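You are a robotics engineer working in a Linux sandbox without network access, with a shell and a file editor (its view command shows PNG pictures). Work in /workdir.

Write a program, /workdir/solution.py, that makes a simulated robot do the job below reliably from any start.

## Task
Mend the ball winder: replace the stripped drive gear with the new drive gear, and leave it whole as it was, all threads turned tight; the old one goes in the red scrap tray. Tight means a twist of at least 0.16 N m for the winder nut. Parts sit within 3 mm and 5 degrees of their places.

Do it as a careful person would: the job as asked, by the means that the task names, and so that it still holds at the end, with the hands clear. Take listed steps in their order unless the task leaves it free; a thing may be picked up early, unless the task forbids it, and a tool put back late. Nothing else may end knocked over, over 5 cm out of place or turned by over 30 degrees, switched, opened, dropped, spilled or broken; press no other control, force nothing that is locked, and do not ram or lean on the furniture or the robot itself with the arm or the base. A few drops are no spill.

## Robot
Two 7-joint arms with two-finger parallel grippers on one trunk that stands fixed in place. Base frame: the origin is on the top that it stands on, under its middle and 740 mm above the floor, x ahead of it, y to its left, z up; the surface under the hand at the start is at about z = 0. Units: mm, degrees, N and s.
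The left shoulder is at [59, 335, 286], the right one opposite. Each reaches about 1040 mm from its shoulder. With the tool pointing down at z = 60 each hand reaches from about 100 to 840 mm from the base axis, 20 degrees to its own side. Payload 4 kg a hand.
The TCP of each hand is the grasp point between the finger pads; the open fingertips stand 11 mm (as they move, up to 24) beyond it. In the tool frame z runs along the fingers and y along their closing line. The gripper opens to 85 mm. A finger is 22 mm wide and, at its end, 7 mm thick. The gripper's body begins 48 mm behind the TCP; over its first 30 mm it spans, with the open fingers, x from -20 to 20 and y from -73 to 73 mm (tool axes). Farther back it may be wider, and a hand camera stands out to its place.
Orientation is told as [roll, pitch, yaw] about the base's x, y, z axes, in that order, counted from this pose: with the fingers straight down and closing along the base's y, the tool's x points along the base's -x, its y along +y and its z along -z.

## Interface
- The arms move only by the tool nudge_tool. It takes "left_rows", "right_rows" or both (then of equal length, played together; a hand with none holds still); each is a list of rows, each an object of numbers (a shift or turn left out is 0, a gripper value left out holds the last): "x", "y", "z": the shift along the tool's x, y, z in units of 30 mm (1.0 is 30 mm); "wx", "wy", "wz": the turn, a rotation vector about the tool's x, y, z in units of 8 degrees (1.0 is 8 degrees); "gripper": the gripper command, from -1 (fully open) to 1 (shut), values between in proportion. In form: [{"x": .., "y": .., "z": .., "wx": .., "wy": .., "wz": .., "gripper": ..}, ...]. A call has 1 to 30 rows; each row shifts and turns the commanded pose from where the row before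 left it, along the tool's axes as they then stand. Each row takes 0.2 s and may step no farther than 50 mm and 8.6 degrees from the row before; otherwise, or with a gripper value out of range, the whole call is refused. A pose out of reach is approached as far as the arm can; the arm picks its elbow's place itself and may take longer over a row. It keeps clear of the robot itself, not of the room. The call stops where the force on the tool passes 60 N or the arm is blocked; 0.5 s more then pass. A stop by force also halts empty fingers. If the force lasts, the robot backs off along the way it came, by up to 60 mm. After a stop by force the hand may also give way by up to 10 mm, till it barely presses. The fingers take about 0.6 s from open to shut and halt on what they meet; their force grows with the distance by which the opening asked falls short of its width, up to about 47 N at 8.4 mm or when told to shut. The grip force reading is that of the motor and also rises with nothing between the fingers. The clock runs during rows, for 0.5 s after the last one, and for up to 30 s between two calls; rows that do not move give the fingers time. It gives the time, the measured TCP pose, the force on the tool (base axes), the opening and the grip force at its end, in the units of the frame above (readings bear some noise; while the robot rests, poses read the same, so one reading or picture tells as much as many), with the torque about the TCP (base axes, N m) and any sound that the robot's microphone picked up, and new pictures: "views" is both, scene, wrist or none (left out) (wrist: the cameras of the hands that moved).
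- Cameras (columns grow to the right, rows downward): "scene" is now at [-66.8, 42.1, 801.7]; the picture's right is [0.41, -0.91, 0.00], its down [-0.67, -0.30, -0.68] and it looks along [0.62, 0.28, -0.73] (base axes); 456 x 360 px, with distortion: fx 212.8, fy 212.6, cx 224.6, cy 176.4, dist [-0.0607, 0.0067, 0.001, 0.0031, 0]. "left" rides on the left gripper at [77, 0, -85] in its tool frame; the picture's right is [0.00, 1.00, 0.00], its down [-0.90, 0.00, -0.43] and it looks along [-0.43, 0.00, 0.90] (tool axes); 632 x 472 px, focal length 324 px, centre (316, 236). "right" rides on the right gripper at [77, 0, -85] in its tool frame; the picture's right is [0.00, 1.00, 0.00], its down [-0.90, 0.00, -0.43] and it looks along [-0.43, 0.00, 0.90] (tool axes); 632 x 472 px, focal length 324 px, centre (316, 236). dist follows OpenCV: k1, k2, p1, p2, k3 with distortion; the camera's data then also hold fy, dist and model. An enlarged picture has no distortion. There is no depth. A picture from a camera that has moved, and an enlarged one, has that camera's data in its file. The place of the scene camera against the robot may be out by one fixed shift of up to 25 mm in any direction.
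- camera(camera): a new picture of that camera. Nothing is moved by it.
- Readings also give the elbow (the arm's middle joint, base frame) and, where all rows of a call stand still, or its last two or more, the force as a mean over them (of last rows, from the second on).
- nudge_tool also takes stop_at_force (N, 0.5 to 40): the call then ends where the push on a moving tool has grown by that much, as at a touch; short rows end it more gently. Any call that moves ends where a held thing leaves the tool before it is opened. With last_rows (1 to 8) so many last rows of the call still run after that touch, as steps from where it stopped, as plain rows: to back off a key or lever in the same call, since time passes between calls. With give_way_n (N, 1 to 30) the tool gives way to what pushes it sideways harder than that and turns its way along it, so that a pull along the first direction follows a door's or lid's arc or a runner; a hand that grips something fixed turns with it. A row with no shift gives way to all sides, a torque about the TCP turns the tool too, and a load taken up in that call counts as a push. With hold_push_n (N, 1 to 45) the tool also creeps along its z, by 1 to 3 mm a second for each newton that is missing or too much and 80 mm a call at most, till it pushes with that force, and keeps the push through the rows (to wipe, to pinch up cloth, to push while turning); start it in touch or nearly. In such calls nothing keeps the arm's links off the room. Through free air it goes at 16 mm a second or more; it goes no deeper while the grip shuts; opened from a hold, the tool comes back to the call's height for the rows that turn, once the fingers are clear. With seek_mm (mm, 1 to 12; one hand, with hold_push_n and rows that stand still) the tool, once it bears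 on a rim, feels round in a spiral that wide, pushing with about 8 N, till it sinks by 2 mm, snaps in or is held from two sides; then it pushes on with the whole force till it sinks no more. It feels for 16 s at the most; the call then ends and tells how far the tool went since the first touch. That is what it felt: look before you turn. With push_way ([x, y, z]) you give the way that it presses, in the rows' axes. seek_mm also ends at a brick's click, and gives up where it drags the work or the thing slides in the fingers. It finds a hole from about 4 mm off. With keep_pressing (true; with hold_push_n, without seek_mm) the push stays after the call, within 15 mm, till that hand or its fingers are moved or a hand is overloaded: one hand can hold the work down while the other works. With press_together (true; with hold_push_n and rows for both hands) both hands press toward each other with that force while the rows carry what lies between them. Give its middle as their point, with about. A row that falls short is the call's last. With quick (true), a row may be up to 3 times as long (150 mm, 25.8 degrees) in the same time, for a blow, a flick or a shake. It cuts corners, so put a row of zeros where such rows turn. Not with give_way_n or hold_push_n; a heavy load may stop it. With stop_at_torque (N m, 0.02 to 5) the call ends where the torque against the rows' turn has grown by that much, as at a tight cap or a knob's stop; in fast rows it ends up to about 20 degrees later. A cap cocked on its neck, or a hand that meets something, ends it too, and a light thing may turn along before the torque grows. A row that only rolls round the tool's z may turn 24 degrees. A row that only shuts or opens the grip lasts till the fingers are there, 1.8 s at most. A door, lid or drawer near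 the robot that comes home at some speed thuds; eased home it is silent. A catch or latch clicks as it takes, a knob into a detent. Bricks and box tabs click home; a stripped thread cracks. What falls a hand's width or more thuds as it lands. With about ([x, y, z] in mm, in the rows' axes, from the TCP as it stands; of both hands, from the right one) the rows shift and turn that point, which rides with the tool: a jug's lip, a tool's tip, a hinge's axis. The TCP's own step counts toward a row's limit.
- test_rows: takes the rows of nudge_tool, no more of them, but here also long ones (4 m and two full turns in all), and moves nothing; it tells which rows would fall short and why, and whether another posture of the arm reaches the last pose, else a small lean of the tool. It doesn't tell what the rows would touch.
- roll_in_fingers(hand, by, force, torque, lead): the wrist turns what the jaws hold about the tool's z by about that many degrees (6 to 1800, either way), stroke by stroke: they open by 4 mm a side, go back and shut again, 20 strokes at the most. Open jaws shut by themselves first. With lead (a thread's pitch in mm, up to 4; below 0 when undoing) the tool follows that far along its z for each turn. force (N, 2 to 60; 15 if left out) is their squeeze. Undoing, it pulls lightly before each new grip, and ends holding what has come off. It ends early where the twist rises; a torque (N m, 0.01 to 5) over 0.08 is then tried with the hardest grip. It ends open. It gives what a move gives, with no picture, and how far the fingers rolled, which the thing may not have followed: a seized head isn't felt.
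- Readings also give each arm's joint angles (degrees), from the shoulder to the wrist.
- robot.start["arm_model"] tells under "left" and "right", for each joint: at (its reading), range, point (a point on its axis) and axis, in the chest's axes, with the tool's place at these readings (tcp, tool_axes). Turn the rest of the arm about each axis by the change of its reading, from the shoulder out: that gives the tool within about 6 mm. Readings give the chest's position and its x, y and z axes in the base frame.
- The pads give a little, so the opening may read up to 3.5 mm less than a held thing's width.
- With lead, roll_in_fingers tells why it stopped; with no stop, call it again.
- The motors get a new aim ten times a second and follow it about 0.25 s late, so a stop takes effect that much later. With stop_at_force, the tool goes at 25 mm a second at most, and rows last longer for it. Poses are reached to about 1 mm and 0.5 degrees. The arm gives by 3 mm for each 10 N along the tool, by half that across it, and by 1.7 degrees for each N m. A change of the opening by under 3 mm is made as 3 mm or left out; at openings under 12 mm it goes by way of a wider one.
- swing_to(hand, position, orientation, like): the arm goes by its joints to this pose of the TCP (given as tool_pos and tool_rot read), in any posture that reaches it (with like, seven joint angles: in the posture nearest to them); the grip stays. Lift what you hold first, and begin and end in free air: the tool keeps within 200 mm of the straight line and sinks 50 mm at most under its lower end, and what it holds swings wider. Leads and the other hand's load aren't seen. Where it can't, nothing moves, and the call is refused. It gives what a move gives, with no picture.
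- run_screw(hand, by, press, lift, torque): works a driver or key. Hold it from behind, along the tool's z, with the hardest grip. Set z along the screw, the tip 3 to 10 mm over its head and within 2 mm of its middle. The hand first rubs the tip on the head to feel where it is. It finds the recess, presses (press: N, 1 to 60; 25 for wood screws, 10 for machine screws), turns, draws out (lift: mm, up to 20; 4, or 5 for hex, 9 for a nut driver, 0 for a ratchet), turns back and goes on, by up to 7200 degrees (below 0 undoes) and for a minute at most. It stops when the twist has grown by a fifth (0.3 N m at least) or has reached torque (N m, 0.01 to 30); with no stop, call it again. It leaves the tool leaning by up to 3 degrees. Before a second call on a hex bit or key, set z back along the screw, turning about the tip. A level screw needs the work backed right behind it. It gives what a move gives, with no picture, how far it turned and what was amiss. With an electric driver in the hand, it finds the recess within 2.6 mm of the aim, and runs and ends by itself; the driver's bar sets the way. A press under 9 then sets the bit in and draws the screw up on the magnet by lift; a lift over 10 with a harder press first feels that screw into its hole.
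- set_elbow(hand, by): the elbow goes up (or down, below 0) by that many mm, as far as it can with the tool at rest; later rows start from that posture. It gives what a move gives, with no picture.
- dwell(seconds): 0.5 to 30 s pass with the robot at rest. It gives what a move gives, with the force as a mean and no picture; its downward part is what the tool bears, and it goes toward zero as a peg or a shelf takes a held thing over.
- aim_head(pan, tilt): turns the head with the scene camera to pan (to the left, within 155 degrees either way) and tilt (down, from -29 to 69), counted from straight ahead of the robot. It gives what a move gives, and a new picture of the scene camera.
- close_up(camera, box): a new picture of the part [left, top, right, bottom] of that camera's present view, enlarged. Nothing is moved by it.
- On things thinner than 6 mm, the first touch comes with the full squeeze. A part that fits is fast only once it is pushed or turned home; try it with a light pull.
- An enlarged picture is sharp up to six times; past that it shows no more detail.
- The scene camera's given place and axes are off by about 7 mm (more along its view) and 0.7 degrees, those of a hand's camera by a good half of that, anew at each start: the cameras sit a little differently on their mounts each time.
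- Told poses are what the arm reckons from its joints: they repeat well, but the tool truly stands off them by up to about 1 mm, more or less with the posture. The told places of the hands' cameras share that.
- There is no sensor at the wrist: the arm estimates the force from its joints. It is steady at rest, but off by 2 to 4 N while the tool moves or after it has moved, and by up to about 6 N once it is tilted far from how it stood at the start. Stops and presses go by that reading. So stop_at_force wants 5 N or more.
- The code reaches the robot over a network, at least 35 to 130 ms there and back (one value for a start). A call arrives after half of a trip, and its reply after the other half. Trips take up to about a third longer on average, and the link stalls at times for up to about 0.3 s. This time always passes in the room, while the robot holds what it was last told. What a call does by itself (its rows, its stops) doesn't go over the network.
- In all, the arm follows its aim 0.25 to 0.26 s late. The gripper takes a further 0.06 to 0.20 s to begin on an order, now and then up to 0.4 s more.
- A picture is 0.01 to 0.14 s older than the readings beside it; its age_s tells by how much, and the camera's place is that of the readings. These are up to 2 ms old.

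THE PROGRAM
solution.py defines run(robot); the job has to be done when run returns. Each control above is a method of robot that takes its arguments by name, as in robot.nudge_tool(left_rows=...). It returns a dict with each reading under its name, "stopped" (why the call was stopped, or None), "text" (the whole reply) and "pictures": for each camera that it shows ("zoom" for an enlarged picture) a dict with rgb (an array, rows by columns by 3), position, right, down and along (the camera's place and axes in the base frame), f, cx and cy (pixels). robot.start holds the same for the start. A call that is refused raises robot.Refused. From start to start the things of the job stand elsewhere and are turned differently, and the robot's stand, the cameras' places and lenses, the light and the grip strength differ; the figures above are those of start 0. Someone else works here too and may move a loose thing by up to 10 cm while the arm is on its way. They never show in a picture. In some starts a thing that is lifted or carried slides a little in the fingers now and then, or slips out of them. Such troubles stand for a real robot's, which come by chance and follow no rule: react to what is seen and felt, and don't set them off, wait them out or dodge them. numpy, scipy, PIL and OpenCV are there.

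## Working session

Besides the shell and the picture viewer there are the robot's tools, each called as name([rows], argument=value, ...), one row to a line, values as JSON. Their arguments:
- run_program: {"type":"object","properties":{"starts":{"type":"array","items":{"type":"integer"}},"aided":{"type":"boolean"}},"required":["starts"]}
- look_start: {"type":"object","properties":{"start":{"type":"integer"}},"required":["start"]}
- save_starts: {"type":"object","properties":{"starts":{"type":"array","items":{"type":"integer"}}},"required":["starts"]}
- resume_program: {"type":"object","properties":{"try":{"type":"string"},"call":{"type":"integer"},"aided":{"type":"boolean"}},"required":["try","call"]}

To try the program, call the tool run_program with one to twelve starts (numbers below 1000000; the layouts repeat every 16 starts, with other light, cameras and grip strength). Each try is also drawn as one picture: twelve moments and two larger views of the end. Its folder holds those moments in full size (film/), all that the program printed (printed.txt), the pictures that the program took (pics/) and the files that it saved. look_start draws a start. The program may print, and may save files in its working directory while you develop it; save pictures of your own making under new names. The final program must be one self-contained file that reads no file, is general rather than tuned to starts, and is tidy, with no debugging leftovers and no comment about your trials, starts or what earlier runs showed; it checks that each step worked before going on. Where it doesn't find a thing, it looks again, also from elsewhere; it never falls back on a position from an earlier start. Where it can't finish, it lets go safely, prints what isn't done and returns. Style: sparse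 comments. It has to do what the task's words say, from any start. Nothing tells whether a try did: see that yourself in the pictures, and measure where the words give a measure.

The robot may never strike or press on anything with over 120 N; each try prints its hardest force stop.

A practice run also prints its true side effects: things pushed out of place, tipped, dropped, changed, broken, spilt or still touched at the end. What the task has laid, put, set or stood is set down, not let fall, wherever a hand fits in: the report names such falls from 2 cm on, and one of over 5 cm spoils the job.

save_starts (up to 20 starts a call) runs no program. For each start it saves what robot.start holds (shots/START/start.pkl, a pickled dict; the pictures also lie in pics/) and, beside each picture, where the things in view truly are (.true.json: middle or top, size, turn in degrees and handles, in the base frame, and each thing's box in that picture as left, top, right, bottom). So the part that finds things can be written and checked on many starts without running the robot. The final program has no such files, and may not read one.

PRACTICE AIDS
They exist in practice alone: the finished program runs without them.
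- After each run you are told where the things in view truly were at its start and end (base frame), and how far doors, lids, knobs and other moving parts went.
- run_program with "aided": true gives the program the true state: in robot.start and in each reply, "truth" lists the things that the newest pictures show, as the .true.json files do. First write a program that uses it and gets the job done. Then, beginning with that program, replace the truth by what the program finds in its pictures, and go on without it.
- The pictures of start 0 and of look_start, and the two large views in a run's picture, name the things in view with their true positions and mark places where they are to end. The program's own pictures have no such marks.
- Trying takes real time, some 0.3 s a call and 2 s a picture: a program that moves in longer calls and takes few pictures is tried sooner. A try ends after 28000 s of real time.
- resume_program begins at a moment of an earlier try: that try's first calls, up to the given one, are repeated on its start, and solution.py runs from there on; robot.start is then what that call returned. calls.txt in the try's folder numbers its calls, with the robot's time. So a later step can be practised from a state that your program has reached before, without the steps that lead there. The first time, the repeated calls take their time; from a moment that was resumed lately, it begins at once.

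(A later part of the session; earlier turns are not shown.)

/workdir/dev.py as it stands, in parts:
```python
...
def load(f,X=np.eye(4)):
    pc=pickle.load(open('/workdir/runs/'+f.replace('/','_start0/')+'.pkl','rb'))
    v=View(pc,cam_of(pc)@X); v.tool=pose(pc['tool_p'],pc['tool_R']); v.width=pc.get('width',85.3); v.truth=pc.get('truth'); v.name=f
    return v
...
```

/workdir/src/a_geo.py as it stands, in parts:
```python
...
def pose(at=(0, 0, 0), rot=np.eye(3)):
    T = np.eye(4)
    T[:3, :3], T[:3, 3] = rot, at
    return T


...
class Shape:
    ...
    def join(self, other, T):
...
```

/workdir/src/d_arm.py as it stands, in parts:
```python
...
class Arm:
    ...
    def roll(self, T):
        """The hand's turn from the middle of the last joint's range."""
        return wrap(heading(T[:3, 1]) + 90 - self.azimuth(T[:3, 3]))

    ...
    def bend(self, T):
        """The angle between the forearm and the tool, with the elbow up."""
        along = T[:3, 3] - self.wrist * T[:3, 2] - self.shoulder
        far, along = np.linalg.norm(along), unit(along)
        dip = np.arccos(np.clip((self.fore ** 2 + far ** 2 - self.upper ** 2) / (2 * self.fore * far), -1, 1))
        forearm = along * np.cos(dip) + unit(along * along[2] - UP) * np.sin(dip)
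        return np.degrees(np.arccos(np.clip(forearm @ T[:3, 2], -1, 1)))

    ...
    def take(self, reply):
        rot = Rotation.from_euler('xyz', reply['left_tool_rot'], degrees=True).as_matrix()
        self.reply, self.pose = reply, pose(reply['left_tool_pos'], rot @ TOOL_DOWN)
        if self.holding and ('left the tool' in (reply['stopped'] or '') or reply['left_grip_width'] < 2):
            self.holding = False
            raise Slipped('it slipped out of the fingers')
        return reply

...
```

```bash
cd /workdir && cat src/c_see.py; cat dbg.py res.py drop.py joints.py rep.sh
```

```text
# ---------------------------------------------------------------- pictures

TONE_AXES = np.array([[1, 0, 1 / 3], [-1, -1, 1 / 3], [0, 1, 1 / 3]], np.float32)
# Log red/green and blue/green against the mat, from pale to deep, and the spread about that line.
PAINTS = {
    MAT: ((0.0, 0.0), (0.01, -0.01), 0.045), TEAL: ((-0.28, 0.0), (-1.4, 0.0), 0.09),
    RED: ((0.8, -0.16), (1.4, -0.25), 0.12), YELLOW: ((0.19, -0.56), (0.3, -0.8), 0.07),
    WHITE: ((0.07, -0.03), (0.1, -0.09), 0.05), WOOD: ((0.21, -0.3), (0.34, -0.48), 0.06),
    BROWN: ((0.27, -0.16), (0.48, -0.35), 0.06), BRASS: ((0.06, -0.35), (0.47, -1.4), 0.13),
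}
GLARE = 5.45
BOARD_HEIGHT, TABLE_MARGIN = 10.5, 44.0
NO_SOLIDS = np.zeros((0, 18, 4))


class Light:
    """How well picture tones agree with each paint, given the mat's tone."""

    def __init__(self, mat=(-0.08, 0.02, 4.5), doubt=0.09):
        self.mat, self.doubt = np.array(mat, np.float32), doubt

    def agree(self, tones, paint):
        pale, deep, spread = PAINTS[paint]
        hue, line = tones[..., :2] - self.mat[:2] - pale, np.subtract(deep, pale)
        off = hue - np.clip(hue @ line / (line @ line), 0, 1)[..., None] * line
        match = np.exp(-0.5 * (off ** 2).sum(-1) / (spread ** 2 + self.doubt ** 2))
        bright = np.clip((tones[..., 2] - self.mat[2] - 0.1) / 0.3, 0, 1)
        match = match * {WHITE: bright, MAT: 1 - bright ** 3}.get(paint, 1)
        if paint in (WHITE, BRASS):
            match = np.where(tones[..., 2] > GLARE, 1, match)
        return match.astype(np.float32)


class View:
    """A picture with its camera pose (x right, y down, z along) and the solids of the hand in it."""

    def __init__(self, picture, camera, hand=NO_SOLIDS):
        self.rgb = picture['rgb'].astype(np.float32)
        self.tones = np.log(cv2.GaussianBlur(self.rgb, (0, 0), 1.2) + 6) @ TONE_AXES
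        self.f, self.centre = picture['f'], np.array([picture['cx'], picture['cy']]) - 0.5
        self.camera, self.hand = camera, hand
        self.size = np.array(self.rgb.shape[1::-1])

    def project(self, points):
        local = carry(inv(self.camera), points)
        depth = np.maximum(local[..., 2], 1.0)
        return self.centre + self.f * local[..., :2] / depth[..., None], depth

    def ground(self, pixels, z):
        rays = np.c_[(pixels - self.centre) / self.f, np.ones(len(pixels))] @ self.camera[:3, :3].T
        return self.camera[:3, 3] + rays * ((z - self.camera[2, 3]) / np.minimum(rays[:, 2:], -1e-3))

    def hides(self, points, solids):
        return hidden(points, self.camera[:3, 3], np.r_[self.hand, solids])

    def holds(self, pixels, border=3):
        return np.all((pixels > border) & (pixels < self.size - 1 - border), axis=-1)

    def sample(self, image, pixels):
        at = pixels.astype(np.float32).reshape(len(pixels), -1, 2)
        return cv2.remap(image, at, None, cv2.INTER_LINEAR, borderMode=cv2.BORDER_REPLICATE).reshape(pixels.shape[:-1] + image.shape[2:])


def hidden(points, eye, solids, slack=0.7):
    """Whether a solid lies between each point and the eye."""
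    out = np.zeros(len(points), bool)
    for planes in solids:
        near = points @ planes[:, :3].T + planes[:, 3] + slack
        far = planes[:, :3] @ eye + planes[:, 3] + slack
        rows = np.flatnonzero(~np.any((near > 0) & (far > 0), axis=1))
        near = near[rows]
        cut = near / np.where(np.abs(near - far) < 1e-9, 1e-9, near - far)
        out[rows] |= np.where(near > 0, cut, 0).max(1) < np.where(far > 0, cut, 1).min(1)
    return out


def outline(shape, T, view, solids, pitch=3.0):
    """The edges of a shape that show in a view: points, pixels, image normals and weights."""
    eye = carry(inv(T), view.camera[:3, 3])
    at, along, n1, n2 = (shape.edges[:, k:k + 3] for k in (0, 3, 6, 9))
    ray = unit(at - eye)
    front1, front2 = (n1 * ray).sum(1) < 0, (n2 * ray).sum(1) < 0
    rim = front1 != front2
    keep = rim | (front1 & front2 & ((n1 * n2).sum(1) < 0.85))
    edges, ray, rim, middle = shape.edges[keep], ray[keep], rim[keep], unit(n1 + n2)[keep]
    across = unit(np.cross(edges[:, 3:6], ray))
    across *= np.sign((across * middle).sum(1, keepdims=True))
    points = carry(T, edges[:, :3] + edges[:, 12:13] * np.where(rim[:, None], across, middle))
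    pixels, depth = view.project(points)
    tangent = view.project(points + 0.1 * edges[:, 3:6] @ T[:3, :3].T)[0] - pixels
    length = np.linalg.norm(tangent, axis=1) * 10 * edges[:, 13]
    stride = np.maximum(1, np.round(pitch / np.maximum(length, 0.2)))
    keep = view.holds(pixels) & (depth > 30) & (np.arange(len(points)) % stride == 0)
    keep[keep] = ~view.hides(points[keep], solids)
    weight = np.minimum(length * stride / pitch, 2.0) * np.where(rim, 1.0, 0.5)
    return points[keep], pixels[keep], unit(tangent[keep])[:, ::-1] * [1, -1], weight[keep]


def contrasts(view, pixels, normals, reach, count=4):
    """Offsets and strengths (0..1) of the strongest picture edges along each normal."""
    offsets = np.arange(-reach - 2, reach + 2.01, 0.5)
    line = pixels[:, None] + offsets[:, None] * normals[:, None]
    side = normals[:, None, ::-1] * [1.0, -1.0]
    left, middle, right = (view.sample(view.rgb, line + k * side) for k in (-1, 0, 1))
    profile = (left + middle + right) / 3
    slope = np.linalg.norm(ndimage.gaussian_filter1d(profile, 1.6, axis=1, order=1), axis=2) * 2
    skew = np.linalg.norm(ndimage.gaussian_filter1d(right - left, 1.6, axis=1), axis=2) / 2
    a, b, c = slope[:, :-2], slope[:, 1:-1], slope[:, 2:]
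    clear = np.maximum(b - 0.7 * skew[:, 1:-1], 0) ** 2
    level = 2.0 + 0.03 * profile.mean(2)[:, 1:-1]
    strength = np.where((b > a) & (b >= c), clear / (clear + level ** 2) * np.minimum(b / 40 + 0.5, 1), 0)
    where = offsets[1:-1] + 0.25 * (a - c) / np.minimum(a - 2 * b + c, -1e-6)
    best = np.argsort(-strength, axis=1)[:, :count]
    return np.take_along_axis(where, best, 1), np.take_along_axis(strength, best, 1)


class Fit:
    def __init__(self, T, score=0.0, seen=0.0, information=np.zeros((6, 6))):
        self.T, self.score, self.seen, self.information = T, score, seen, information


def fit(shape, T, views, others, spread, reach=4.0, frame=None, start=None):
    """Align a shape's edges with the views. `spread` is the doubt about T (mm, degrees) in `frame`."""
    frame = T if frame is None else frame
    prior = np.diag(1.0 / np.square(spread))
    now = T if start is None else start
    result = Fit(now)
    for width in (reach, max(reach / 2.5, 1.0), 0.9):
        solids = np.r_[others, shape.solids @ inv(now)]
        lever = now @ inv(T) @ frame
        rows = []
        for view in views:
            points, pixels, normals, weight = outline(shape, now, view, solids)
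            if len(points) < 5:
                continue
            local = carry(inv(view.camera), points)
            scale = view.f / local[:, 2]
            grad = np.c_[normals, -(normals * local[:, :2]).sum(1) / local[:, 2]] @ view.camera[:3, :3].T @ lever[:3, :3]
            jacobian = np.c_[grad, np.radians(np.cross(carry(inv(lever), points), grad))]
            span = np.clip(np.ceil(width * np.median(scale)), 3, 40)
            where, strength = contrasts(view, pixels, normals, span, 4 if span < 12 else 7)
            rows.append((jacobian, np.pad(where / scale[:, None], ((0, 0), (0, 7 - where.shape[1]))),
                         np.pad(strength, ((0, 0), (0, 7 - where.shape[1]))), weight, np.hypot(0.4 / scale, 0.15)))
        if not rows:
            return Fit(now)
        jacobian, where, strength, weight, noise = (np.concatenate(r) for r in zip(*rows))
        weight = weight / max(1.0, weight.sum() / 60)
        offset = twist_of(inv(frame) @ lever)
        x = np.zeros(6)
        for blur in np.geomspace(width / 2, width / 5, 6):
            sigma = np.hypot(noise, blur)
            likely = strength * np.exp(-0.5 * ((where - (jacobian @ x)[:, None]) / sigma[:, None]) ** 2)
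            share = likely / (likely.sum(1, keepdims=True) + 0.12)
            trust = weight / sigma ** 2
            information = jacobian.T @ (jacobian * (trust * share.sum(1))[:, None])
            x = np.linalg.solve(information + prior, jacobian.T @ (trust * (share * where).sum(1)) - prior @ offset)
        now = lever @ twist(x) @ inv(lever) @ now
        seen = sum(r[3].sum() for r in rows)
        result = Fit(now, float(weight @ likely.max(1) / weight.sum()), seen, information)
    return result


def best_fit(shape, starts, views, others, spread, reach=4.0):
    return max((fit(shape, T, views, others, spread, reach) for T in starts), key=lambda found: found.score)


def agreement(shape, T, view, solids):
    """How well a shape's edges lie on picture edges as it stands."""
    points, pixels, normals, weight = outline(shape, T, view, solids)
    if len(points) < 5:
        return 0.0
    scale = view.f / view.project(points)[1]
    where, strength = contrasts(view, pixels, normals, 3)
    return float(weight @ (strength * np.exp(-0.5 * (where / np.hypot(0.5, 0.15 * scale)[:, None]) ** 2)).max(1) / weight.sum())


def paint_match(shape, T, view, others, light):
    """Mean agreement of a shape's visible surface with its paints, and the share of it that is in sight."""
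    rows = np.flatnonzero(shape.paint >= 0)
    rows = rows[::max(1, len(rows) // 500)]
    points, eye = carry(T, shape.skin[rows, :3]), view.camera[:3, 3]
    facing = ((shape.skin[rows, 3:] @ T[:3, :3].T) * unit(eye - points)).sum(1) > 0.2
    facing &= ~hidden(points, eye, shape.solids @ inv(T))
    pixels = view.project(points)[0]
    seen = facing & view.holds(pixels) & ~view.hides(points, others)
    if seen.sum() < 5:
        return 0.0, 0.0
    tones, paint = view.sample(view.tones, pixels[seen]), shape.paint[rows[seen]]
    return sum(light.agree(tones[paint == p], p).sum() for p in set(paint)) / seen.sum(), seen.sum() / facing.sum()


class Clues:
    """Coarse maps of the colours and edges in a view that the known things do not account for."""

    SHRINK = 4

    def __init__(self, view, light, paints, known, on_board):
        self.view, self.paints = view, paints
        self.size = view.size // self.SHRINK
        self.padded = tuple(fft.next_fast_len(int(n * 1.3)) for n in self.size[::-1])
        cells = (np.mgrid[:self.size[1], :self.size[0]][::-1].reshape(2, -1).T + 0.5) * self.SHRINK - 0.5
        ground = view.ground(cells, BOARD_HEIGHT)
        free = (~view.hides(ground, NO_SOLIDS) & on_board(ground, -TABLE_MARGIN)).reshape(self.size[::-1])
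        free = ndimage.minimum_filter(free, 3)
        expected = self.render(known, np.eye(4), np.zeros(2), self.size[::-1])
        expected[(expected < -1) & ~np.broadcast_to(on_board(ground), len(ground)).reshape(free.shape)] = WOOD
        agree = {paint: self.shrunk(light.agree(view.tones, paint)) for paint in PAINTS}
        usual = np.max([ndimage.maximum_filter(expected == paint, 3) * agree.get(paint, 0.7) for paint in (-1, *PAINTS)], axis=0)
        novel = 1 - np.maximum(usual, 0.8 * agree[MAT])
        maps = [free * (agree[paint] * novel - (1 - agree[paint]) * (0.7 - 0.4 * usual)) for paint in paints]

        smooth = cv2.GaussianBlur(view.rgb, (0, 0), 1.2)
        slopes = cv2.Sobel(smooth, cv2.CV_32F, 1, 0, scale=1 / 8) + 1j * cv2.Sobel(smooth, cv2.CV_32F, 0, 1, scale=1 / 8)
        doubled = (slopes ** 2).sum(2)
        doubled /= np.abs(doubled) + (2.0 + 0.03 * smooth.mean(2)) ** 2
        drawn = np.zeros(self.size[::-1], bool)
        drawn[tuple((outline(known, np.eye(4), view, known.solids, 2)[1] // self.SHRINK).astype(int).T[::-1])] = True
        fresh = free * (1 - 0.8 * ndimage.maximum_filter(drawn, 3))
        for channel in (doubled.real, doubled.imag):
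            edges = self.shrunk(channel) * fresh
            maps.append(ndimage.gaussian_filter(edges, 0.7) + ndimage.gaussian_filter(edges, 2))
        self.spectra = fft.rfft2(np.array(maps, np.float32), self.padded)

    def shrunk(self, image):
        return cv2.resize(np.ascontiguousarray(image), tuple(self.size), interpolation=cv2.INTER_AREA)

    def render(self, shape, T, origin, size):
        canvas = np.full(size, -2, np.int32)
        for points, paint in sorted(((carry(T, points), paint) for points, paint in shape.hulls), key=lambda hull: hull[0][:, 2].mean()):
            cells = np.clip((self.view.project(points)[0] + 0.5) / self.SHRINK - 0.5 - origin, -2000, 2000)
            cv2.fillConvexPoly(canvas, cv2.convexHull((cells * 16).astype(np.int32)), int(paint), shift=4)
        return canvas

    def cells(self, points):
        """Indices into a response for these points; those out of sight get its last, empty entry."""
        pixels = self.view.project(points)[0]
        columns, rows = (pixels // self.SHRINK).astype(int).T
        return np.where(self.view.holds(pixels), rows * self.padded[1] + columns, -1)

    def response(self, shape, T, middle):
        """How well the shape, looking as it does at T, suits the picture with its middle at each cell."""
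        pixel, depth = self.view.project(middle)
        centre = np.array(self.padded[::-1]) // 2
        origin = (pixel + 0.5) / self.SHRINK - 0.5 - centre
        canvas = self.render(shape, T, origin, self.padded)
        _, pixels, normals, weight = outline(shape, T, self.view, shape.solids @ inv(T), self.SHRINK)
        spots = tuple((np.round((pixels + 0.5) / self.SHRINK - 0.5 - origin).astype(int) % self.padded[::-1]).T[::-1])
        strokes = np.zeros(self.padded, complex)
        np.add.at(strokes, spots, weight * (normals @ [1, 1j]) ** 2)
        side = np.sqrt(np.sort(shape.size())[1:].prod()) * self.view.f / depth / self.SHRINK
        kernels = [(canvas == paint) / side ** 2 for paint in self.paints] + [strokes.real / (3 * side), strokes.imag / (3 * side)]
        spectra = fft.rfft2(np.roll(np.array(kernels, np.float32), -centre[::-1], (1, 2)))
        return np.append(fft.irfft2((self.spectra * spectra.conj()).sum(0), self.padded), 0)


def attitudes(step, max_tilt, period):
    """Rotations about `step` degrees apart, tilted up to `max_tilt`, with yaws within `period`."""
    found = []
    for tilt in np.linspace(0, max_tilt, 1 + round(max_tilt / step)):
        for way in np.linspace(0, 360, max(1, round(360 / step * np.sin(np.radians(tilt)))), endpoint=False):
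            lean = turned(turned(UP * way)[:, 0] * tilt)
            found += [lean @ turned(UP * yaw) for yaw in np.linspace(0, period, max(1, round(period / step)), endpoint=False)]
    return found


def sweep(shape, clues, rotations, step, places, floor, around, keep):
    """Scored poses of a shape, best first, turned in one of these ways and with its middle at one of these places."""
    points, middle, size = shape.skin[:, :3], shape.middle(), shape.size().max()
    cells = [clue.cells(places) for clue in clues]

    def best_place(rot, at):
        T = pose(at - rot @ middle, rot)
        scores = sum(clue.response(shape, T, at)[index] for clue, index in zip(clues, cells))
        foot = places[:, 2] + ((points - middle) @ rot[2]).min()
        k = np.argmax(np.where(foot > floor - 5, scores, -np.inf))
        return scores[k] / len(clues), rot, places[k]

    def distinct(found):
        chosen = []
        for score, rot, at in sorted(found, key=lambda item: -item[0]):
            if len(chosen) < keep and not any(near(pose(at, rot), pose(c[2], c[1]), size / 5, 1.2 * step) for c in chosen):
                chosen.append((score, rot, at))
        return chosen

    found = distinct(best_place(rot, around) for rot in rotations)
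    axes = np.eye(3) if any(rot[2, 2] < 0.999 for rot in rotations) else UP[None]
    for turn in (step / 2, step / 4):
        found = distinct(max((best_place(turned(axis * turn) @ rot, at) for axis in (0 * UP, *axes, *-axes)), key=lambda item: item[0])
                         for _, rot, at in found)
    return [(score, pose(at - rot @ middle, rot)) for score, rot, at in found]

# ======== debug hooks
import pickle as _pk, time as _tm, traceback as _tb, os as _os
np.set_printoptions(precision=2,suppress=True,linewidth=220)
_S=dict(n=0,job=None,views=None,t0=_tm.process_time())
def _W(T):
    b=_S['job'].bench
    return twist_of(inv(b.home)@T) if b.home is not None else twist_of(T)
def _log(*a): print('%6.1f'%_S['job'].arm.reply['time'],*a,flush=True)
def _flush():
    if _S['views'] is None: return
    views,n,tool,width=_S['views']; _S['views']=None; b=_S['job'].bench; ims=[]
    sol=np.concatenate([hand_solids(width)[:-1]@inv(tool)]+[p.shape.solids@inv(p.T) for p in b.others()])
    cols=[(0,255,0),(255,0,255),(0,0,255),(255,255,0),(255,0,0),(255,128,0),(0,128,255),(0,0,255),(255,255,255)]
    for v in views:
        im=v.rgb.astype(np.uint8)[:,:,::-1].copy()
        for c,p in zip(cols,b.parts):
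            if p.T is None: continue
            for q in outline(p.shape,p.T,v,sol,6)[1]: cv2.circle(im,(int(q[0]*8),int(q[1]*8)),4,c,-1,cv2.LINE_AA,3)
        cv2.putText(im,'L%d'%n,(3,14),0,.5,(0,255,255)); ims.append(im)
    cv2.imwrite('L%03d.jpg'%n,np.hstack(ims))
def _wrap(cls,name,after=None,before=None):
    f=getattr(cls,name)
    def g(self,*a,**k):
        if before: before(self,*a,**k)
        r=f(self,*a,**k)
        if after: after(self,r,*a,**k)
        return r
    setattr(cls,name,g)
_wrap(Job,'__init__',after=lambda s,r,*a:_S.update(job=s))
def _look(s,views,*a):
    _S['n']+=1; _S['views']=(views,_S['n'],s.arm.pose,s.arm.width)
    _pk.dump(dict(views=[dict(rgb=v.rgb.astype(np.uint8),f=v.f,cx=v.centre[0]+.5,cy=v.centre[1]+.5,camera=v.camera) for v in views],reply={k:v for k,v in s.arm.reply.items() if k!='pictures'},
        parts={p.name:(p.T,p.mounted,p.seat) for p in s.parts},home=s.home,correction=s.correction,light=(s.light.mat,s.light.doubt),held=s.held and s.held.name,grip=s.grip),open('L%03d.pkl'%_S['n'],'wb'))
    _log('LOOK L%d'%_S['n'],_W(s.arm.pose)[:3],'roll %.0f'%s.arm.roll(s.arm.pose),'slack %.0f'%s.arm.slack(s.arm.pose),'cpu %.1f'%(_tm.process_time()-_S['t0']))
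_wrap(Bench,'look',after=_look,before=lambda s,*a:_flush())
_wrap(Arm,'send',before=lambda s,*a,**k:_flush())
def _take(s,reply):
    if reply.get('stopped') or 'short' in reply['text'] or reply.get('sound'):
        print('%6.1f'%reply['time'],'   STOP',str(reply['stopped'])[:90],reply.get('sound',''),'F',reply['left_ft_force'],'g',reply['left_grip_width'],reply.get('fingers rolled',''),[l for l in reply['text'].split('\n') if 'short' in l])
_wrap(Arm,'take',before=_take)
_wrap(Job,'wrench',after=lambda s,r:_log('   wrench',r,repr(s.arm.reply['text'][:420])))
def _truth(p):
    t=_S['job'].arm.reply.get('truth'); t=t['things'] if isinstance(t,dict) else t
    for x in t or []:
        if x['name'].endswith(p.name) and 'centre' in x and p.T is not None:
            sk=p.shape.skin[:,:3]; c=carry(p.T,(sk.min(0)+sk.max(0))/2)
            return 'ERR %s yaw %.1f tilt %s'%(_S['job'].bench.home[:3,:3].T@(c-x['centre']),wrap(yaw_of(p.T)+180-x['yaw'],p.period),x['tilt'])
    return ''
def _conv(s,r,part,found,views):
    _log('   conv',part.name,r,'score %.2f seen %.0f'%(found.score,found.seen),'paint %.2f share %.2f'%paint_match(part.shape,found.T,views[0],s.blockers(part),s.light),_W(found.T))
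_wrap(Bench,'convinces',after=_conv)
_wrap(Bench,'measure',after=lambda s,r,p,*a,**k:_log('   measure',p.name,r,_W(p.T),_truth(p)))
_wrap(Bench,'search',after=lambda s,r,p,*a:_log('   search',p.name,r,_truth(p)))
_wrap(Bench,'locate',after=lambda s,r,p,*a:_log('   locate',p.name,r,p.T is not None and _W(p.T),'mounted',p.mounted,'spot',carry(inv(s.home),a[1])[:2].round(),_truth(p)))
_fit=fit
def fit(*a,**k):
    r=_fit(*a,**k); _S['best']=max(_S.get('best',0),r.score); _S['last']=r; return r
_wrap(Bench,'track_winder',after=lambda s,r,*a:_log('   winder','%.2f %.0f'%(_S['last'].score,_S['last'].seen),_W(s.base.T)))
_wrap(Bench,'track_held',before=lambda s,*a:_S.update(g=s.grip,best=0),after=lambda s,r,*a:_log('   held',s.held.name,r,'%.2f'%_S['best'],'change',twist_of(s.grip@inv(_S['g']))[3:],(s.grip-_S['g'])[:3,3],_truth(s.held)))
_wrap(Bench,'calibrate',after=lambda s,r,*a:_log('   calibrate',r,twist_of(s.correction),twist_of(s.home)))
_wrap(Bench,'find_winder',before=lambda s,*a:_S.update(best=0),after=lambda s,r,*a:_log('   find_winder',r,'%.2f'%_S['best']))
_wrap(Bench,'sample_mat',after=lambda s,r,*a:_log('   mat',s.light.mat))
_wrap(Bench,'mat_is_free',after=lambda s,r,*a:r or _log('   mat NOT free'))
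_ag=agreement
def agreement(*a):
    r=_ag(*a); _S.setdefault('ag',[]).append(r); return r
_wrap(Bench,'square_up',before=lambda s,*a:_S.update(ag=[]),after=lambda s,r,*a:_log('   square',(np.array(_S['ag'])*100).astype(int)))
_wrap(Job,'plan',after=lambda s,r,p,*a:_log('   plan',p.name,'lean %.0f w %.0f'%(180-tilt_of(r[0].T),r[0].width),'slants %.0f %.0f'%(180-tilt_of(p.T@r[0].T),180-tilt_of(r[1]@r[0].T)),'rolls %.0f %.0f'%(s.arm.roll(p.T@r[0].T),s.arm.roll(r[1]@r[0].T)),'end',_W(r[1])))
_wrap(Job,'lower',after=lambda s,r,*a,**k:_log('   lower gap %.1f'%r,'F',s.arm.reply['left_ft_force'],'lateral',(inv(a[0])@s.arm.pose@s.bench.grip)[:2,3]))
_wrap(Job,'over_nut',after=lambda s,r:_log('   nut height %.2f'%r[0]))
for _n in ('pick','park','install','discard','recover','find','take_off','put_on','examine'):
    _wrap(Job,_n,before=lambda s,p,*a,_n=_n,**k:_log(_n.upper(),p.name,k or ''))
_wrap(Job,'spin_nut',before=lambda s,t,n:_log('SPIN',n),after=lambda s,r,t,n:_log('   spun dz %.1f'%(s.arm.pose[2,3]-30-t[2,3])))
_wrap(Job,'release',before=lambda s:_log('   release width',s.arm.reply['left_grip_width']))
def _moved(s,r,goal,step=35.0,**k):
    if k: e=twist_of(inv(goal)@s.pose); _log('      moved',r,'to z %.1f'%_W(goal)[2],'err',s.pose[:3,3]-goal[:3,3],'%.2f'%np.linalg.norm(e[3:]),'F',s.reply['left_ft_force'])
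_wrap(Arm,'move',after=_moved)
_run=run
def run(robot):
    try: _run(robot)
    except Exception: _tb.print_exc(file=__import__('sys').stdout)
    _flush()

# ======== practice only: go on from a logged state
def run(robot):
    class F: start=_pk.load(open('/workdir/shots/%d/start.pkl'%int('RUN'.split('start')[1]),'rb'))
    job=Job(F); job.robot=job.arm.robot=robot; job.arm.take(robot.start); b=job.bench
    d=_pk.load(open('/workdir/runs/RUN/LNUM.pkl','rb'))
    for p in b.parts: p.T,p.mounted,p.seat=d['parts'][p.name]
    b.home,b.correction,b.light=d['home'],d['correction'],Light(*d['light'])
    try:
        TODO
        job.withdraw()
    except Exception: _tb.print_exc(file=__import__('sys').stdout)
    _flush(); print(' '*2600+'.')

# ======== practice only: let go of a part on the way, to exercise the recovery
_D=dict(armed=False,rng=None,k=0)
def _arm_drop(s,part,*a):
    if _D['rng'] is None: _D['rng']=np.random.default_rng(int(abs(s.robot.start['left_tool_pos'][0])*10)+SEED)
    _D['k']+=1; _D['armed']=_D['k'] in WHICH
_wrap(Job,'bring',before=_arm_drop)
_follow=Arm.follow
def _dropping(self,poses,**k):
    b=_S['job'].bench
    if _D['armed'] and self.holding and not k and np.linalg.norm((poses[-1]-self.pose)[:2,3])>40:
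        _D['armed']=False
        cut=int(_D['rng'].integers(0,len(poses)))
        rows=[dict(zip(('x','y','z','wx','wy','wz'),map(float,twist_of(inv(A)@B)/[30,30,30,8,8,8]))) for A,B in zip([self.pose]+poses,poses[:cut+3])]
        rows[cut].update(jaw_command(self.width+12))
        self.holding=False
        self.send(rows)
        _log('#### DROPPED',b.held.name,'row %d of %d'%(cut,len(poses)),_W(poses[cut]@b.grip))
        raise Slipped('it slipped out of the fingers')
    return _follow(self,poses,**k)
Arm.follow=_dropping
import pickle,numpy as np,sys,glob
np.set_printoptions(precision=0,suppress=True,linewidth=200)
for run in sys.argv[1:]:
  for d0 in sorted(glob.glob('/workdir/runs/'+run.rstrip('!')+'*')):
    R=[pickle.load(open(f,'rb'))['reply'] for f in sorted(glob.glob(d0+'/L*.pkl'))]
    if not R: continue
    J=np.array([r['left_joint angles'] for r in R]); E=np.array([r['left_elbow'] for r in R])
    print(d0[-12:],'j6 min %.0f'%J[:,5].min(),'first flip',next((k+1 for k in range(len(J)) if J[k,5]<0),None),'J',J.min(0),J.max(0),'elbow',E.min(0),E.max(0))
    if run.endswith('!'):
        for k,r in enumerate(R[:58]): print(k+1,r['time'],J[k],E[k],np.array(r['left_tool_pos']),np.array(r['left_tool_rot']))
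#!/bin/bash
for d in runs/$1_*; do echo "== $d"; grep -h "trying\|STOP\|NOT free\|False\|DROPPED\|locate\|Stopped\|Traceback\|Error\|spun\|nut height\|mended\|leads" $d/printed.txt | cut -c1-210; awk '/INSTALL/{n=$3" "$4} /lower gap/{ if ($4>1.6) print "   miss",n,$0}' $d/printed.txt | cut -c1-140; done
```

```bash
cd /workdir && cat > j7.py <<'EOF'
import pickle,numpy as np,sys,glob
sys.path.insert(0,'/workdir')
import importlib.util
exec(''.join(open('src/'+f).read() for f in ('a_geo.py','b_parts.py','c_see.py','d_arm.py')))
np.set_printoptions(precision=0,suppress=True,linewidth=200)
class F: start=pickle.load(open('/workdir/shots/0/start.pkl','rb'))
arm=Arm(F)
for d0 in sorted(glob.glob('/workdir/runs/02*')):
    R=[pickle.load(open(f,'rb'))['reply'] for f in sorted(glob.glob(d0+'/L*.pkl'))]
    if not R: continue
    M=[]
    for r in R:
        arm.take(r); J=r['left_joint angles']; M.append([J[6]+arm.roll(arm.pose),J[4],J[5],arm.bend(arm.pose)])
    M=np.array(M); print(d0[-12:],len(R),M.min(0),M.max(0), 'first>60',next((k+1 for k in range(len(M)) if abs(M[k,0])>60),None))
    if d0.endswith(tuple(sys.argv[1:])) and sys.argv[1:]:
        for k,m in enumerate(M): print(k+1,m,np.array(R[k]['left_joint angles']),np.array(R[k]['left_tool_pos']),np.array(R[k]['left_tool_rot']))
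for s in range(16):
    try: st=pickle.load(open('/workdir/shots/%d/start.pkl'%s,'rb'))
    except Exception: continue
    F.start=st; a=Arm(F); print(s,a.pose[:3,3],np.array(st['left_tool_rot']),np.array(st['left_joint angles']),'%.0f'%a.roll(a.pose))
print(st['arm_model']['left']['range'])
EOF
python3 j7.py 026_start13; ls runs | tail -20
```

```text
s/020_start0 10 [-12. -28.  37.  37.] [24. 13. 73. 72.] first>60 None
s/020_start5 47 [ -9. -21.  -0.   5.] [23. 16. 75. 73.] first>60 None
s/021_start0 47 [-14. -35.   1.   7.] [54. 13. 74. 72.] first>60 None
/021_start10 47 [ -2. -40.   1.  12.] [33.  1. 71. 69.] first>60 None
s/021_start7 48 [-11. -30.  -3.   3.] [32. 12. 77. 73.] first>60 None
s/023_start0 48 [-13. -27.  -1.   1.] [23. 14. 74. 73.] first>60 None
/023_start15 47 [ -9. -33. -15.  11.] [34.  9. 77. 73.] first>60 None
s/023_start3 44 [-14. -25. -14.  11.] [23. 16. 75. 73.] first>60 None
s/023_start9 45 [  2. -61.  -3.  14.] [49. -0. 82. 72.] first>60 None
s/024_start1 130 [-106.  -34.   16.    7.] [ 25.  99. 102. 103.] first>60 14
s/024_start2 119 [-163.  -57. -114.    7.] [ 38. 168. 106. 101.] first>60 26
s/024_start4 240 [-130.  -62.  -46.    5.] [ 59. 160. 109. 103.] first>60 19
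/026_start11 66 [ -95.  -54. -100.   26.] [44. 86. 88. 79.] first>60 29
/026_start13 79 [-169.  -65. -118.   24.] [ 86. 174.  81.  80.] first>60 10
1 [-4. 10. 74. 73.] [-18.  39. -14.  49.  10.  74.  -4.] [721. 475. 344.] [  -0.   20. -168.]
2 [ 23. -25.  63.  63.] [-32.  38.  -4.  74. -25.  63. -95.] [631. 507. 218.] [ -0. -25. -45.]
3 [ 3.  9. 53. 61.] [-64.  51. -56.  79.   9.  53.  66.] [622. 524. 209.] [ -0.  35. 135.]
4 [-14.  16.  54.  55.] [ -0.  33.   1.  79.  16.  54. -51.] [653. 412. 230.] [   0.   20. -135.]
5 [ 1.  0. 52. 52.] [-14.   2. -13. 111.   0.  52.   0.] [443. 339. 288.] [  -0.   15. -179.]
6 [ 0.  1. 72. 72.] [-25.  51.  -2.  36.   1.  72.   0.] [744. 637. 282.] [  -0.   21. -156.]
7 [-2.  4. 38. 38.] [-15.  43.  -2.  74.   4.  38.  -4.] [735. 500. 168.] [  -0.   25. -165.]
8 [-0.  2. 60. 60.] [-26.  37.  -3.  68.   2.  60.   0.] [639. 585. 243.] [   0.   15. -157.]
9 [ 20. -31.  81.  79.] [-40.  49.   8.  52. -31.  81. -84.] [608. 669. 224.] [  0. -25. -45.]
10 [-67.  54.   3.  29.] [ 33.  32.  52. 120.  54.   3. -93.] [581. 506. 196.] [   0.   45. -135.]
11 [ 86. -65.  25.  43.] [-65.  53. -29. 102. -65.  25. -45.] [596. 589.  85.] [  5. -48. -27.]
12 [-40.  16. -48.  45.] [  4.  58.  42. 118.  16. -48. -44.] [644. 622.  83.] [   0.   58. -150.]
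13 [-41.  18. -46.  42.] [  4.  54.  42. 119.  18. -46. -44.] [645. 624. 111.] [   0.   58. -150.]
14 [-5. 10. 71. 70.] [-15.  51. -12.  59.  10.  71. -41.] [671. 431. 142.] [   0.    0. -135.]
15 [-4.  9. 71. 70.] [-14.  51. -11.  59.   9.  71. -41.] [672. 431. 141.] [   0.    0. -135.]
16 [-7. 14. 74. 73.] [-16.  51. -17.  57.  14.  74. -14.] [673. 431. 151.] [  -0.   -0. -165.]
17 [-8. 10. 50. 49.] [-34.  22. -20.  95.  10.  50.  -8.] [541. 496. 243.] [   0.   15. -162.]
18 [ 27. -27.  65.  65.] [-44.  31.  -1.  86. -27.  65. -80.] [513. 577. 224.] [ -0. -25. -45.]
19 [-75.  66.  35.  37.] [  15.   16.    6.  125.   66.   35. -109.] [501. 420. 208.] [  -3.   40. -137.]
20 [-142.  174.  -13.   47.] [-75.  64. -54. 107. 174. -13. -90.] [581. 503.  77.] [ -4.  49. 143.]
21 [16. -2. 66. 74.] [-58.  69. -41.  68.  -2.  66. -69.] [577. 521.  54.] [ -0. -42. -75.]
22 [15. -2. 66. 74.] [-59.  65. -42.  70.  -2.  66. -70.] [576. 522.  82.] [  2. -41. -76.]
23 [-17.  30.  72.  67.] [-24.  54. -36.  62.  30.  72. -54.] [661. 420. 130.] [   0.   -0. -135.]
24 [-26.  33.  57.  50.] [-50.  32. -52.  91.  33.  57. -26.] [564. 480. 244.] [  -0.   15. -164.]
25 [13. -9. 60. 64.] [-59.  35. -30.  84.  -9.  60. -97.] [535. 559. 223.] [ -0. -25. -45.]
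26 [-96.  84.  47.  39.] [  -0.   21.  -21.  128.   84.   47. -134.] [508. 396. 196.] [   0.   45. -135.]
27 [-34.  56.  78.  61.] [-40.  64. -65.  71.  56.  78.  32.] [626. 465. 105.] [  0.  -0. 127.]
28 [-42.  61.  68.  46.] [-57.  66. -63.  84.  61.  68.  29.] [544. 573.  41.] [ -0.   0. 135.]
29 [-40.  59.  70.  49.] [-58.  64. -65.  83.  59.  70.  31.] [544. 573.  68.] [ -0.   0. 135.]
30 [-19.  41.  79.  72.] [-27.  63. -47.  52.  41.  79. -54.] [694. 452. 115.] [   0.   -0. -135.]
31 [-35.  34.  51.  43.] [-87.  22. -97. 121.  34.  51. -35.] [396. 384. 244.] [  -0.   15. -172.]
32 [ 23. -13.  49.  55.] [-93.  18. -58. 119. -13.  49. -90.] [370. 458. 222.] [ -0. -25. -45.]
33 [-76.  55.  68.  55.] [  -9.   18.  -59.  128.   55.   68. -126.] [375. 300. 216.] [  -8.   35. -140.]
34 [-48.  54.  52.  34.] [-46.  47. -56. 110.  54.  52. -84.] [481. 410.  83.] [   1.    3. -135.]
35 [-55.  58.  43.  24.] [-45.  45. -53. 122.  58.  43. -93.] [411. 382.  49.] [   0.    0. -135.]
36 [-51.  52.  46.  30.] [-48.  43. -58. 121.  52.  46. -89.] [409. 382.  76.] [   0.    0. -135.]
37 [-29.  56.  81.  66.] [-32.  66. -63.  60.  56.  81. -20.] [672. 431. 107.] [  0.  -0. 180.]
38 [-41.  52.  67.  49.] [-47.  42. -76.  93.  52.  67. -41.] [575. 374. 243.] [   0.   15. -176.]
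39 [-2. 10. 50. 55.] [ -62.   36.  -55.   94.   10.   50. -124.] [549. 444. 223.] [ -0. -25. -45.]
40 [-85.  77.  70.  50.] [   3.   32.  -42.  116.   77.   70. -137.] [522. 280. 197.] [   0.   45. -135.]
41 [-135.  142.  -36.   37.] [-26.  35.  -4. 105. 142. -36. -81.] [564. 406. 114.] [ -1.  26. 133.]
42 [-144.  142.  -47.   38.] [  40.   40.   44.  108.  142.  -47. -155.] [487. 248.  78.] [ -0.   0. 180.]
43 [-145.  143.  -49.   41.] [  42.   39.   47.  108.  143.  -49. -156.] [486. 247.  92.] [ -0.   0. 180.]
44 [-155.  120.  -35.   27.] [  -4.   74.   47.   44.  120.  -35. -161.] [902. 623.  87.] [   0.   42. -156.]
45 [-149.  117.  -36.   27.] [  -9.   72.   40.   43.  117.  -36. -146.] [902. 625.  88.] [   0.   42. -164.]
46 [-168.  135.  -77.   72.] [ -11.   61.   48.   30.  135.  -77. -168.] [790. 610. 237.] [  -0.   21. -160.]
47 [-169.  108.  -89.   80.] [ -10.   67.   77.   22.  108.  -89. -175.] [784. 612. 236.] [   1.   18. -153.]
48 [-141.  103.  -46.   33.] [  31.   71.   88.   84.  103.  -46. -170.] [753. 536. 195.] [  -0.   45. -135.]
49 [-150.   94.  -55.   34.] [  -1.   78.   73.   45.   94.  -55. -151.] [865. 626.  90.] [   0.   35. -159.]
50 [-135.  106.  -50.   33.] [  46.   69.   88.   99.  106.  -50. -172.] [664. 425. 141.] [  -0.   35. -135.]
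51 [-134.  102.  -47.   31.] [  46.   71.   84.  100.  102.  -47. -170.] [664. 424. 110.] [  -1.   35. -135.]
52 [-113.  117.  -66.   30.] [  40.   55.   81.  124.  117.  -66. -151.] [410. 381.  75.] [   0.   -0. -135.]
53 [-133.  129.  -68.   47.] [  42.   39.   87.  103.  129.  -68. -133.] [533. 416. 243.] [  -0.   15. -170.]
54 [-122.  110. -117.   70.] [  22.   70.  114.   86.  110. -117. -175.] [518. 451. 233.] [   0.   -4. -112.]
55 [-118.  102.  -81.   47.] [  72.   95.  131.  130.  102.  -81. -164.] [479. 327. 197.] [  -0.   45. -135.]
56 [-115.  117.  -88.   44.] [  45.   55.  113.  112.  117.  -88. -115.] [477. 410. 243.] [   0.   15. -170.]
57 [-113.  116. -117.   68.] [  22.   69.  115.   96.  116. -117. -175.] [462. 453. 232.] [   0.   -7. -102.]
58 [-113.  110.  -86.   48.] [  72.   92.  136.  130.  110.  -86. -160.] [438. 326. 207.] [  -4.   40. -138.]
59 [-114.  116.  -91.   45.] [  44.   57.  114.  111.  116.  -91. -114.] [477. 411. 244.] [  -0.   15. -170.]
60 [-113.  116. -117.   68.] [  22.   68.  115.   96.  116. -117. -175.] [462. 453. 232.] [   0.   -7. -102.]
61 [-113.  110.  -85.   48.] [  72.   91.  135.  130.  110.  -85. -160.] [439. 326. 208.] [  -4.   40. -138.]
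62 [-114.  116.  -90.   45.] [  44.   57.  114.  112.  116.  -90. -114.] [478. 411. 243.] [  -0.   15. -170.]
63 [-113.  116. -117.   68.] [  22.   68.  114.   96.  116. -117. -175.] [461. 453. 232.] [   0.   -7. -101.]
64 [-113.  111.  -85.   48.] [  72.   91.  135.  130.  111.  -85. -160.] [439. 327. 207.] [  -4.   40. -138.]
65 [-114.  116.  -90.   45.] [  44.   57.  114.  112.  116.  -90. -114.] [478. 411. 244.] [  -0.   15. -170.]
66 [-113.  116. -118.   68.] [  22.   69.  115.   95.  116. -118. -175.] [462. 452. 232.] [  -0.   -7. -102.]
67 [-113.  110.  -85.   49.] [  72.   92.  136.  130.  110.  -85. -160.] [440. 326. 207.] [  -4.   40. -138.]
68 [-114.  116.  -90.   45.] [  44.   57.  114.  112.  116.  -90. -114.] [477. 410. 243.] [   0.   15. -170.]
69 [-113.  116. -117.   68.] [  22.   68.  115.   96.  116. -117. -175.] [462. 453. 232.] [   0.   -7. -102.]
70 [-113.  111.  -86.   49.] [  72.   91.  136.  130.  111.  -86. -160.] [438. 326. 208.] [  -4.   40. -138.]
71 [-114.  116.  -90.   45.] [  44.   57.  114.  112.  116.  -90. -114.] [477. 411. 244.] [  -0.   15. -170.]
72 [-113.  116. -117.   67.] [  22.   69.  115.   96.  116. -117. -175.] [461. 453. 232.] [   0.   -7. -101.]
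73 [-113.  111.  -86.   48.] [  72.   91.  136.  130.  111.  -86. -159.] [438. 326. 208.] [  -5.   40. -138.]
74 [-114.  116.  -90.   45.] [  44.   56.  114.  112.  116.  -90. -114.] [477. 411. 244.] [   0.   15. -170.]
75 [-113.  116. -117.   67.] [  22.   68.  115.   96.  116. -117. -175.] [460. 453. 232.] [   0.   -7. -102.]
76 [-113.  111.  -86.   48.] [  72.   91.  136.  130.  111.  -86. -160.] [439. 327. 208.] [  -4.   40. -138.]
77 [-114.  116.  -90.   45.] [  44.   57.  114.  112.  116.  -90. -114.] [477. 411. 243.] [  -0.   15. -170.]
78 [-113.  116. -117.   68.] [  22.   69.  115.   95.  116. -117. -175.] [462. 452. 232.] [  -0.   -7. -102.]
79 [-113.  110.  -85.   48.] [  72.   91.  136.  130.  110.  -85. -160.] [439. 326. 208.] [  -4.   40. -138.]
s/026_start6 67 [-94. -39.  14.   1.] [29. 98. 83. 76.] first>60 19
/027_start13 76 [-115.  102. -118.   24.] [-87. 132. -82.  68.] first>60 1
/028_start13 41 [-154.  102. -118.   24.] [-89. 149. -52.  68.] first>60 1
0 [354. 472. 360.] [0. 0. 0.] [ -10.    2.   16.   95.   -0.   83. -153.] 155
1 [436. 580. 291.] [0. 0. 0.] [ -16.   21.   26.   85.  -10.   76. -137.] 147
2 [425. 464. 324.] [0. 0. 0.] [  35.   22.   79.   93.  -22.   83. -134.] 160
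3 [351. 519. 348.] [0. 0. 0.] [ -13.    5.   22.   94.   -2.   81. -144.] 148
4 [426. 483. 317.] [ 0. -0.  0.] [  20.   17.   57.   92.  -14.   79. -141.] 158
5 [404. 609. 290.] [0. 0. 0.] [ -30.   20.   14.   86.   -5.   75. -136.] 142
6 [410. 528. 271.] [0. 0. 0.] [   1.   17.   40.   97.  -11.   70. -138.] 151
7 [446. 640. 284.] [0. 0. 0.] [ -22.   28.   27.   77.  -12.   79. -131.] 142
8 [430. 476. 330.] [ 0. -0. -0.] [  10.   14.   42.   90.   -9.   80. -148.] 159
9 [430. 456. 348.] [ 0. -0.  0.] [  35.   21.   78.   88.  -21.   87. -137.] 162
10 [433. 450. 263.] [ 0. -0.  0.] [  16.   16.   45.  100.  -12.   68. -148.] 163
11 [385. 464. 319.] [-0.  0.  0.] [   9.    6.   36.   99.   -4.   76. -152.] 158
12 [411. 630. 305.] [ 0.  0. -0.] [ -29.   22.   17.   81.   -6.   79. -133.] 140
13 [430. 601. 319.] [0. 0. 0.] [ -20.   21.   25.   79.   -9.   81. -135.] 144
14 [390. 474. 335.] [0. 0. 0.] [ -10.    7.   16.   94.   -2.   79. -154.] 157
15 [440. 540. 325.] [-0.  0. -0.] [  -8.   18.   30.   83.   -9.   81. -142.] 152
[[-175.0, 175.0], [-126.0, 126.0], [-175.0, 175.0], [2.0, 145.0], [-175.0, 175.0], [-117.0, 117.0], [-175.0, 175.0]]
021_start0
021_start10
021_start7
022_start10
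023_start0
023_start15
023_start3
023_start9
024_start1
024_start2
024_start4
025_start16
025_start22
025_start24
025_start27
026_start11
026_start13
026_start6
027_start13
028_start13
```

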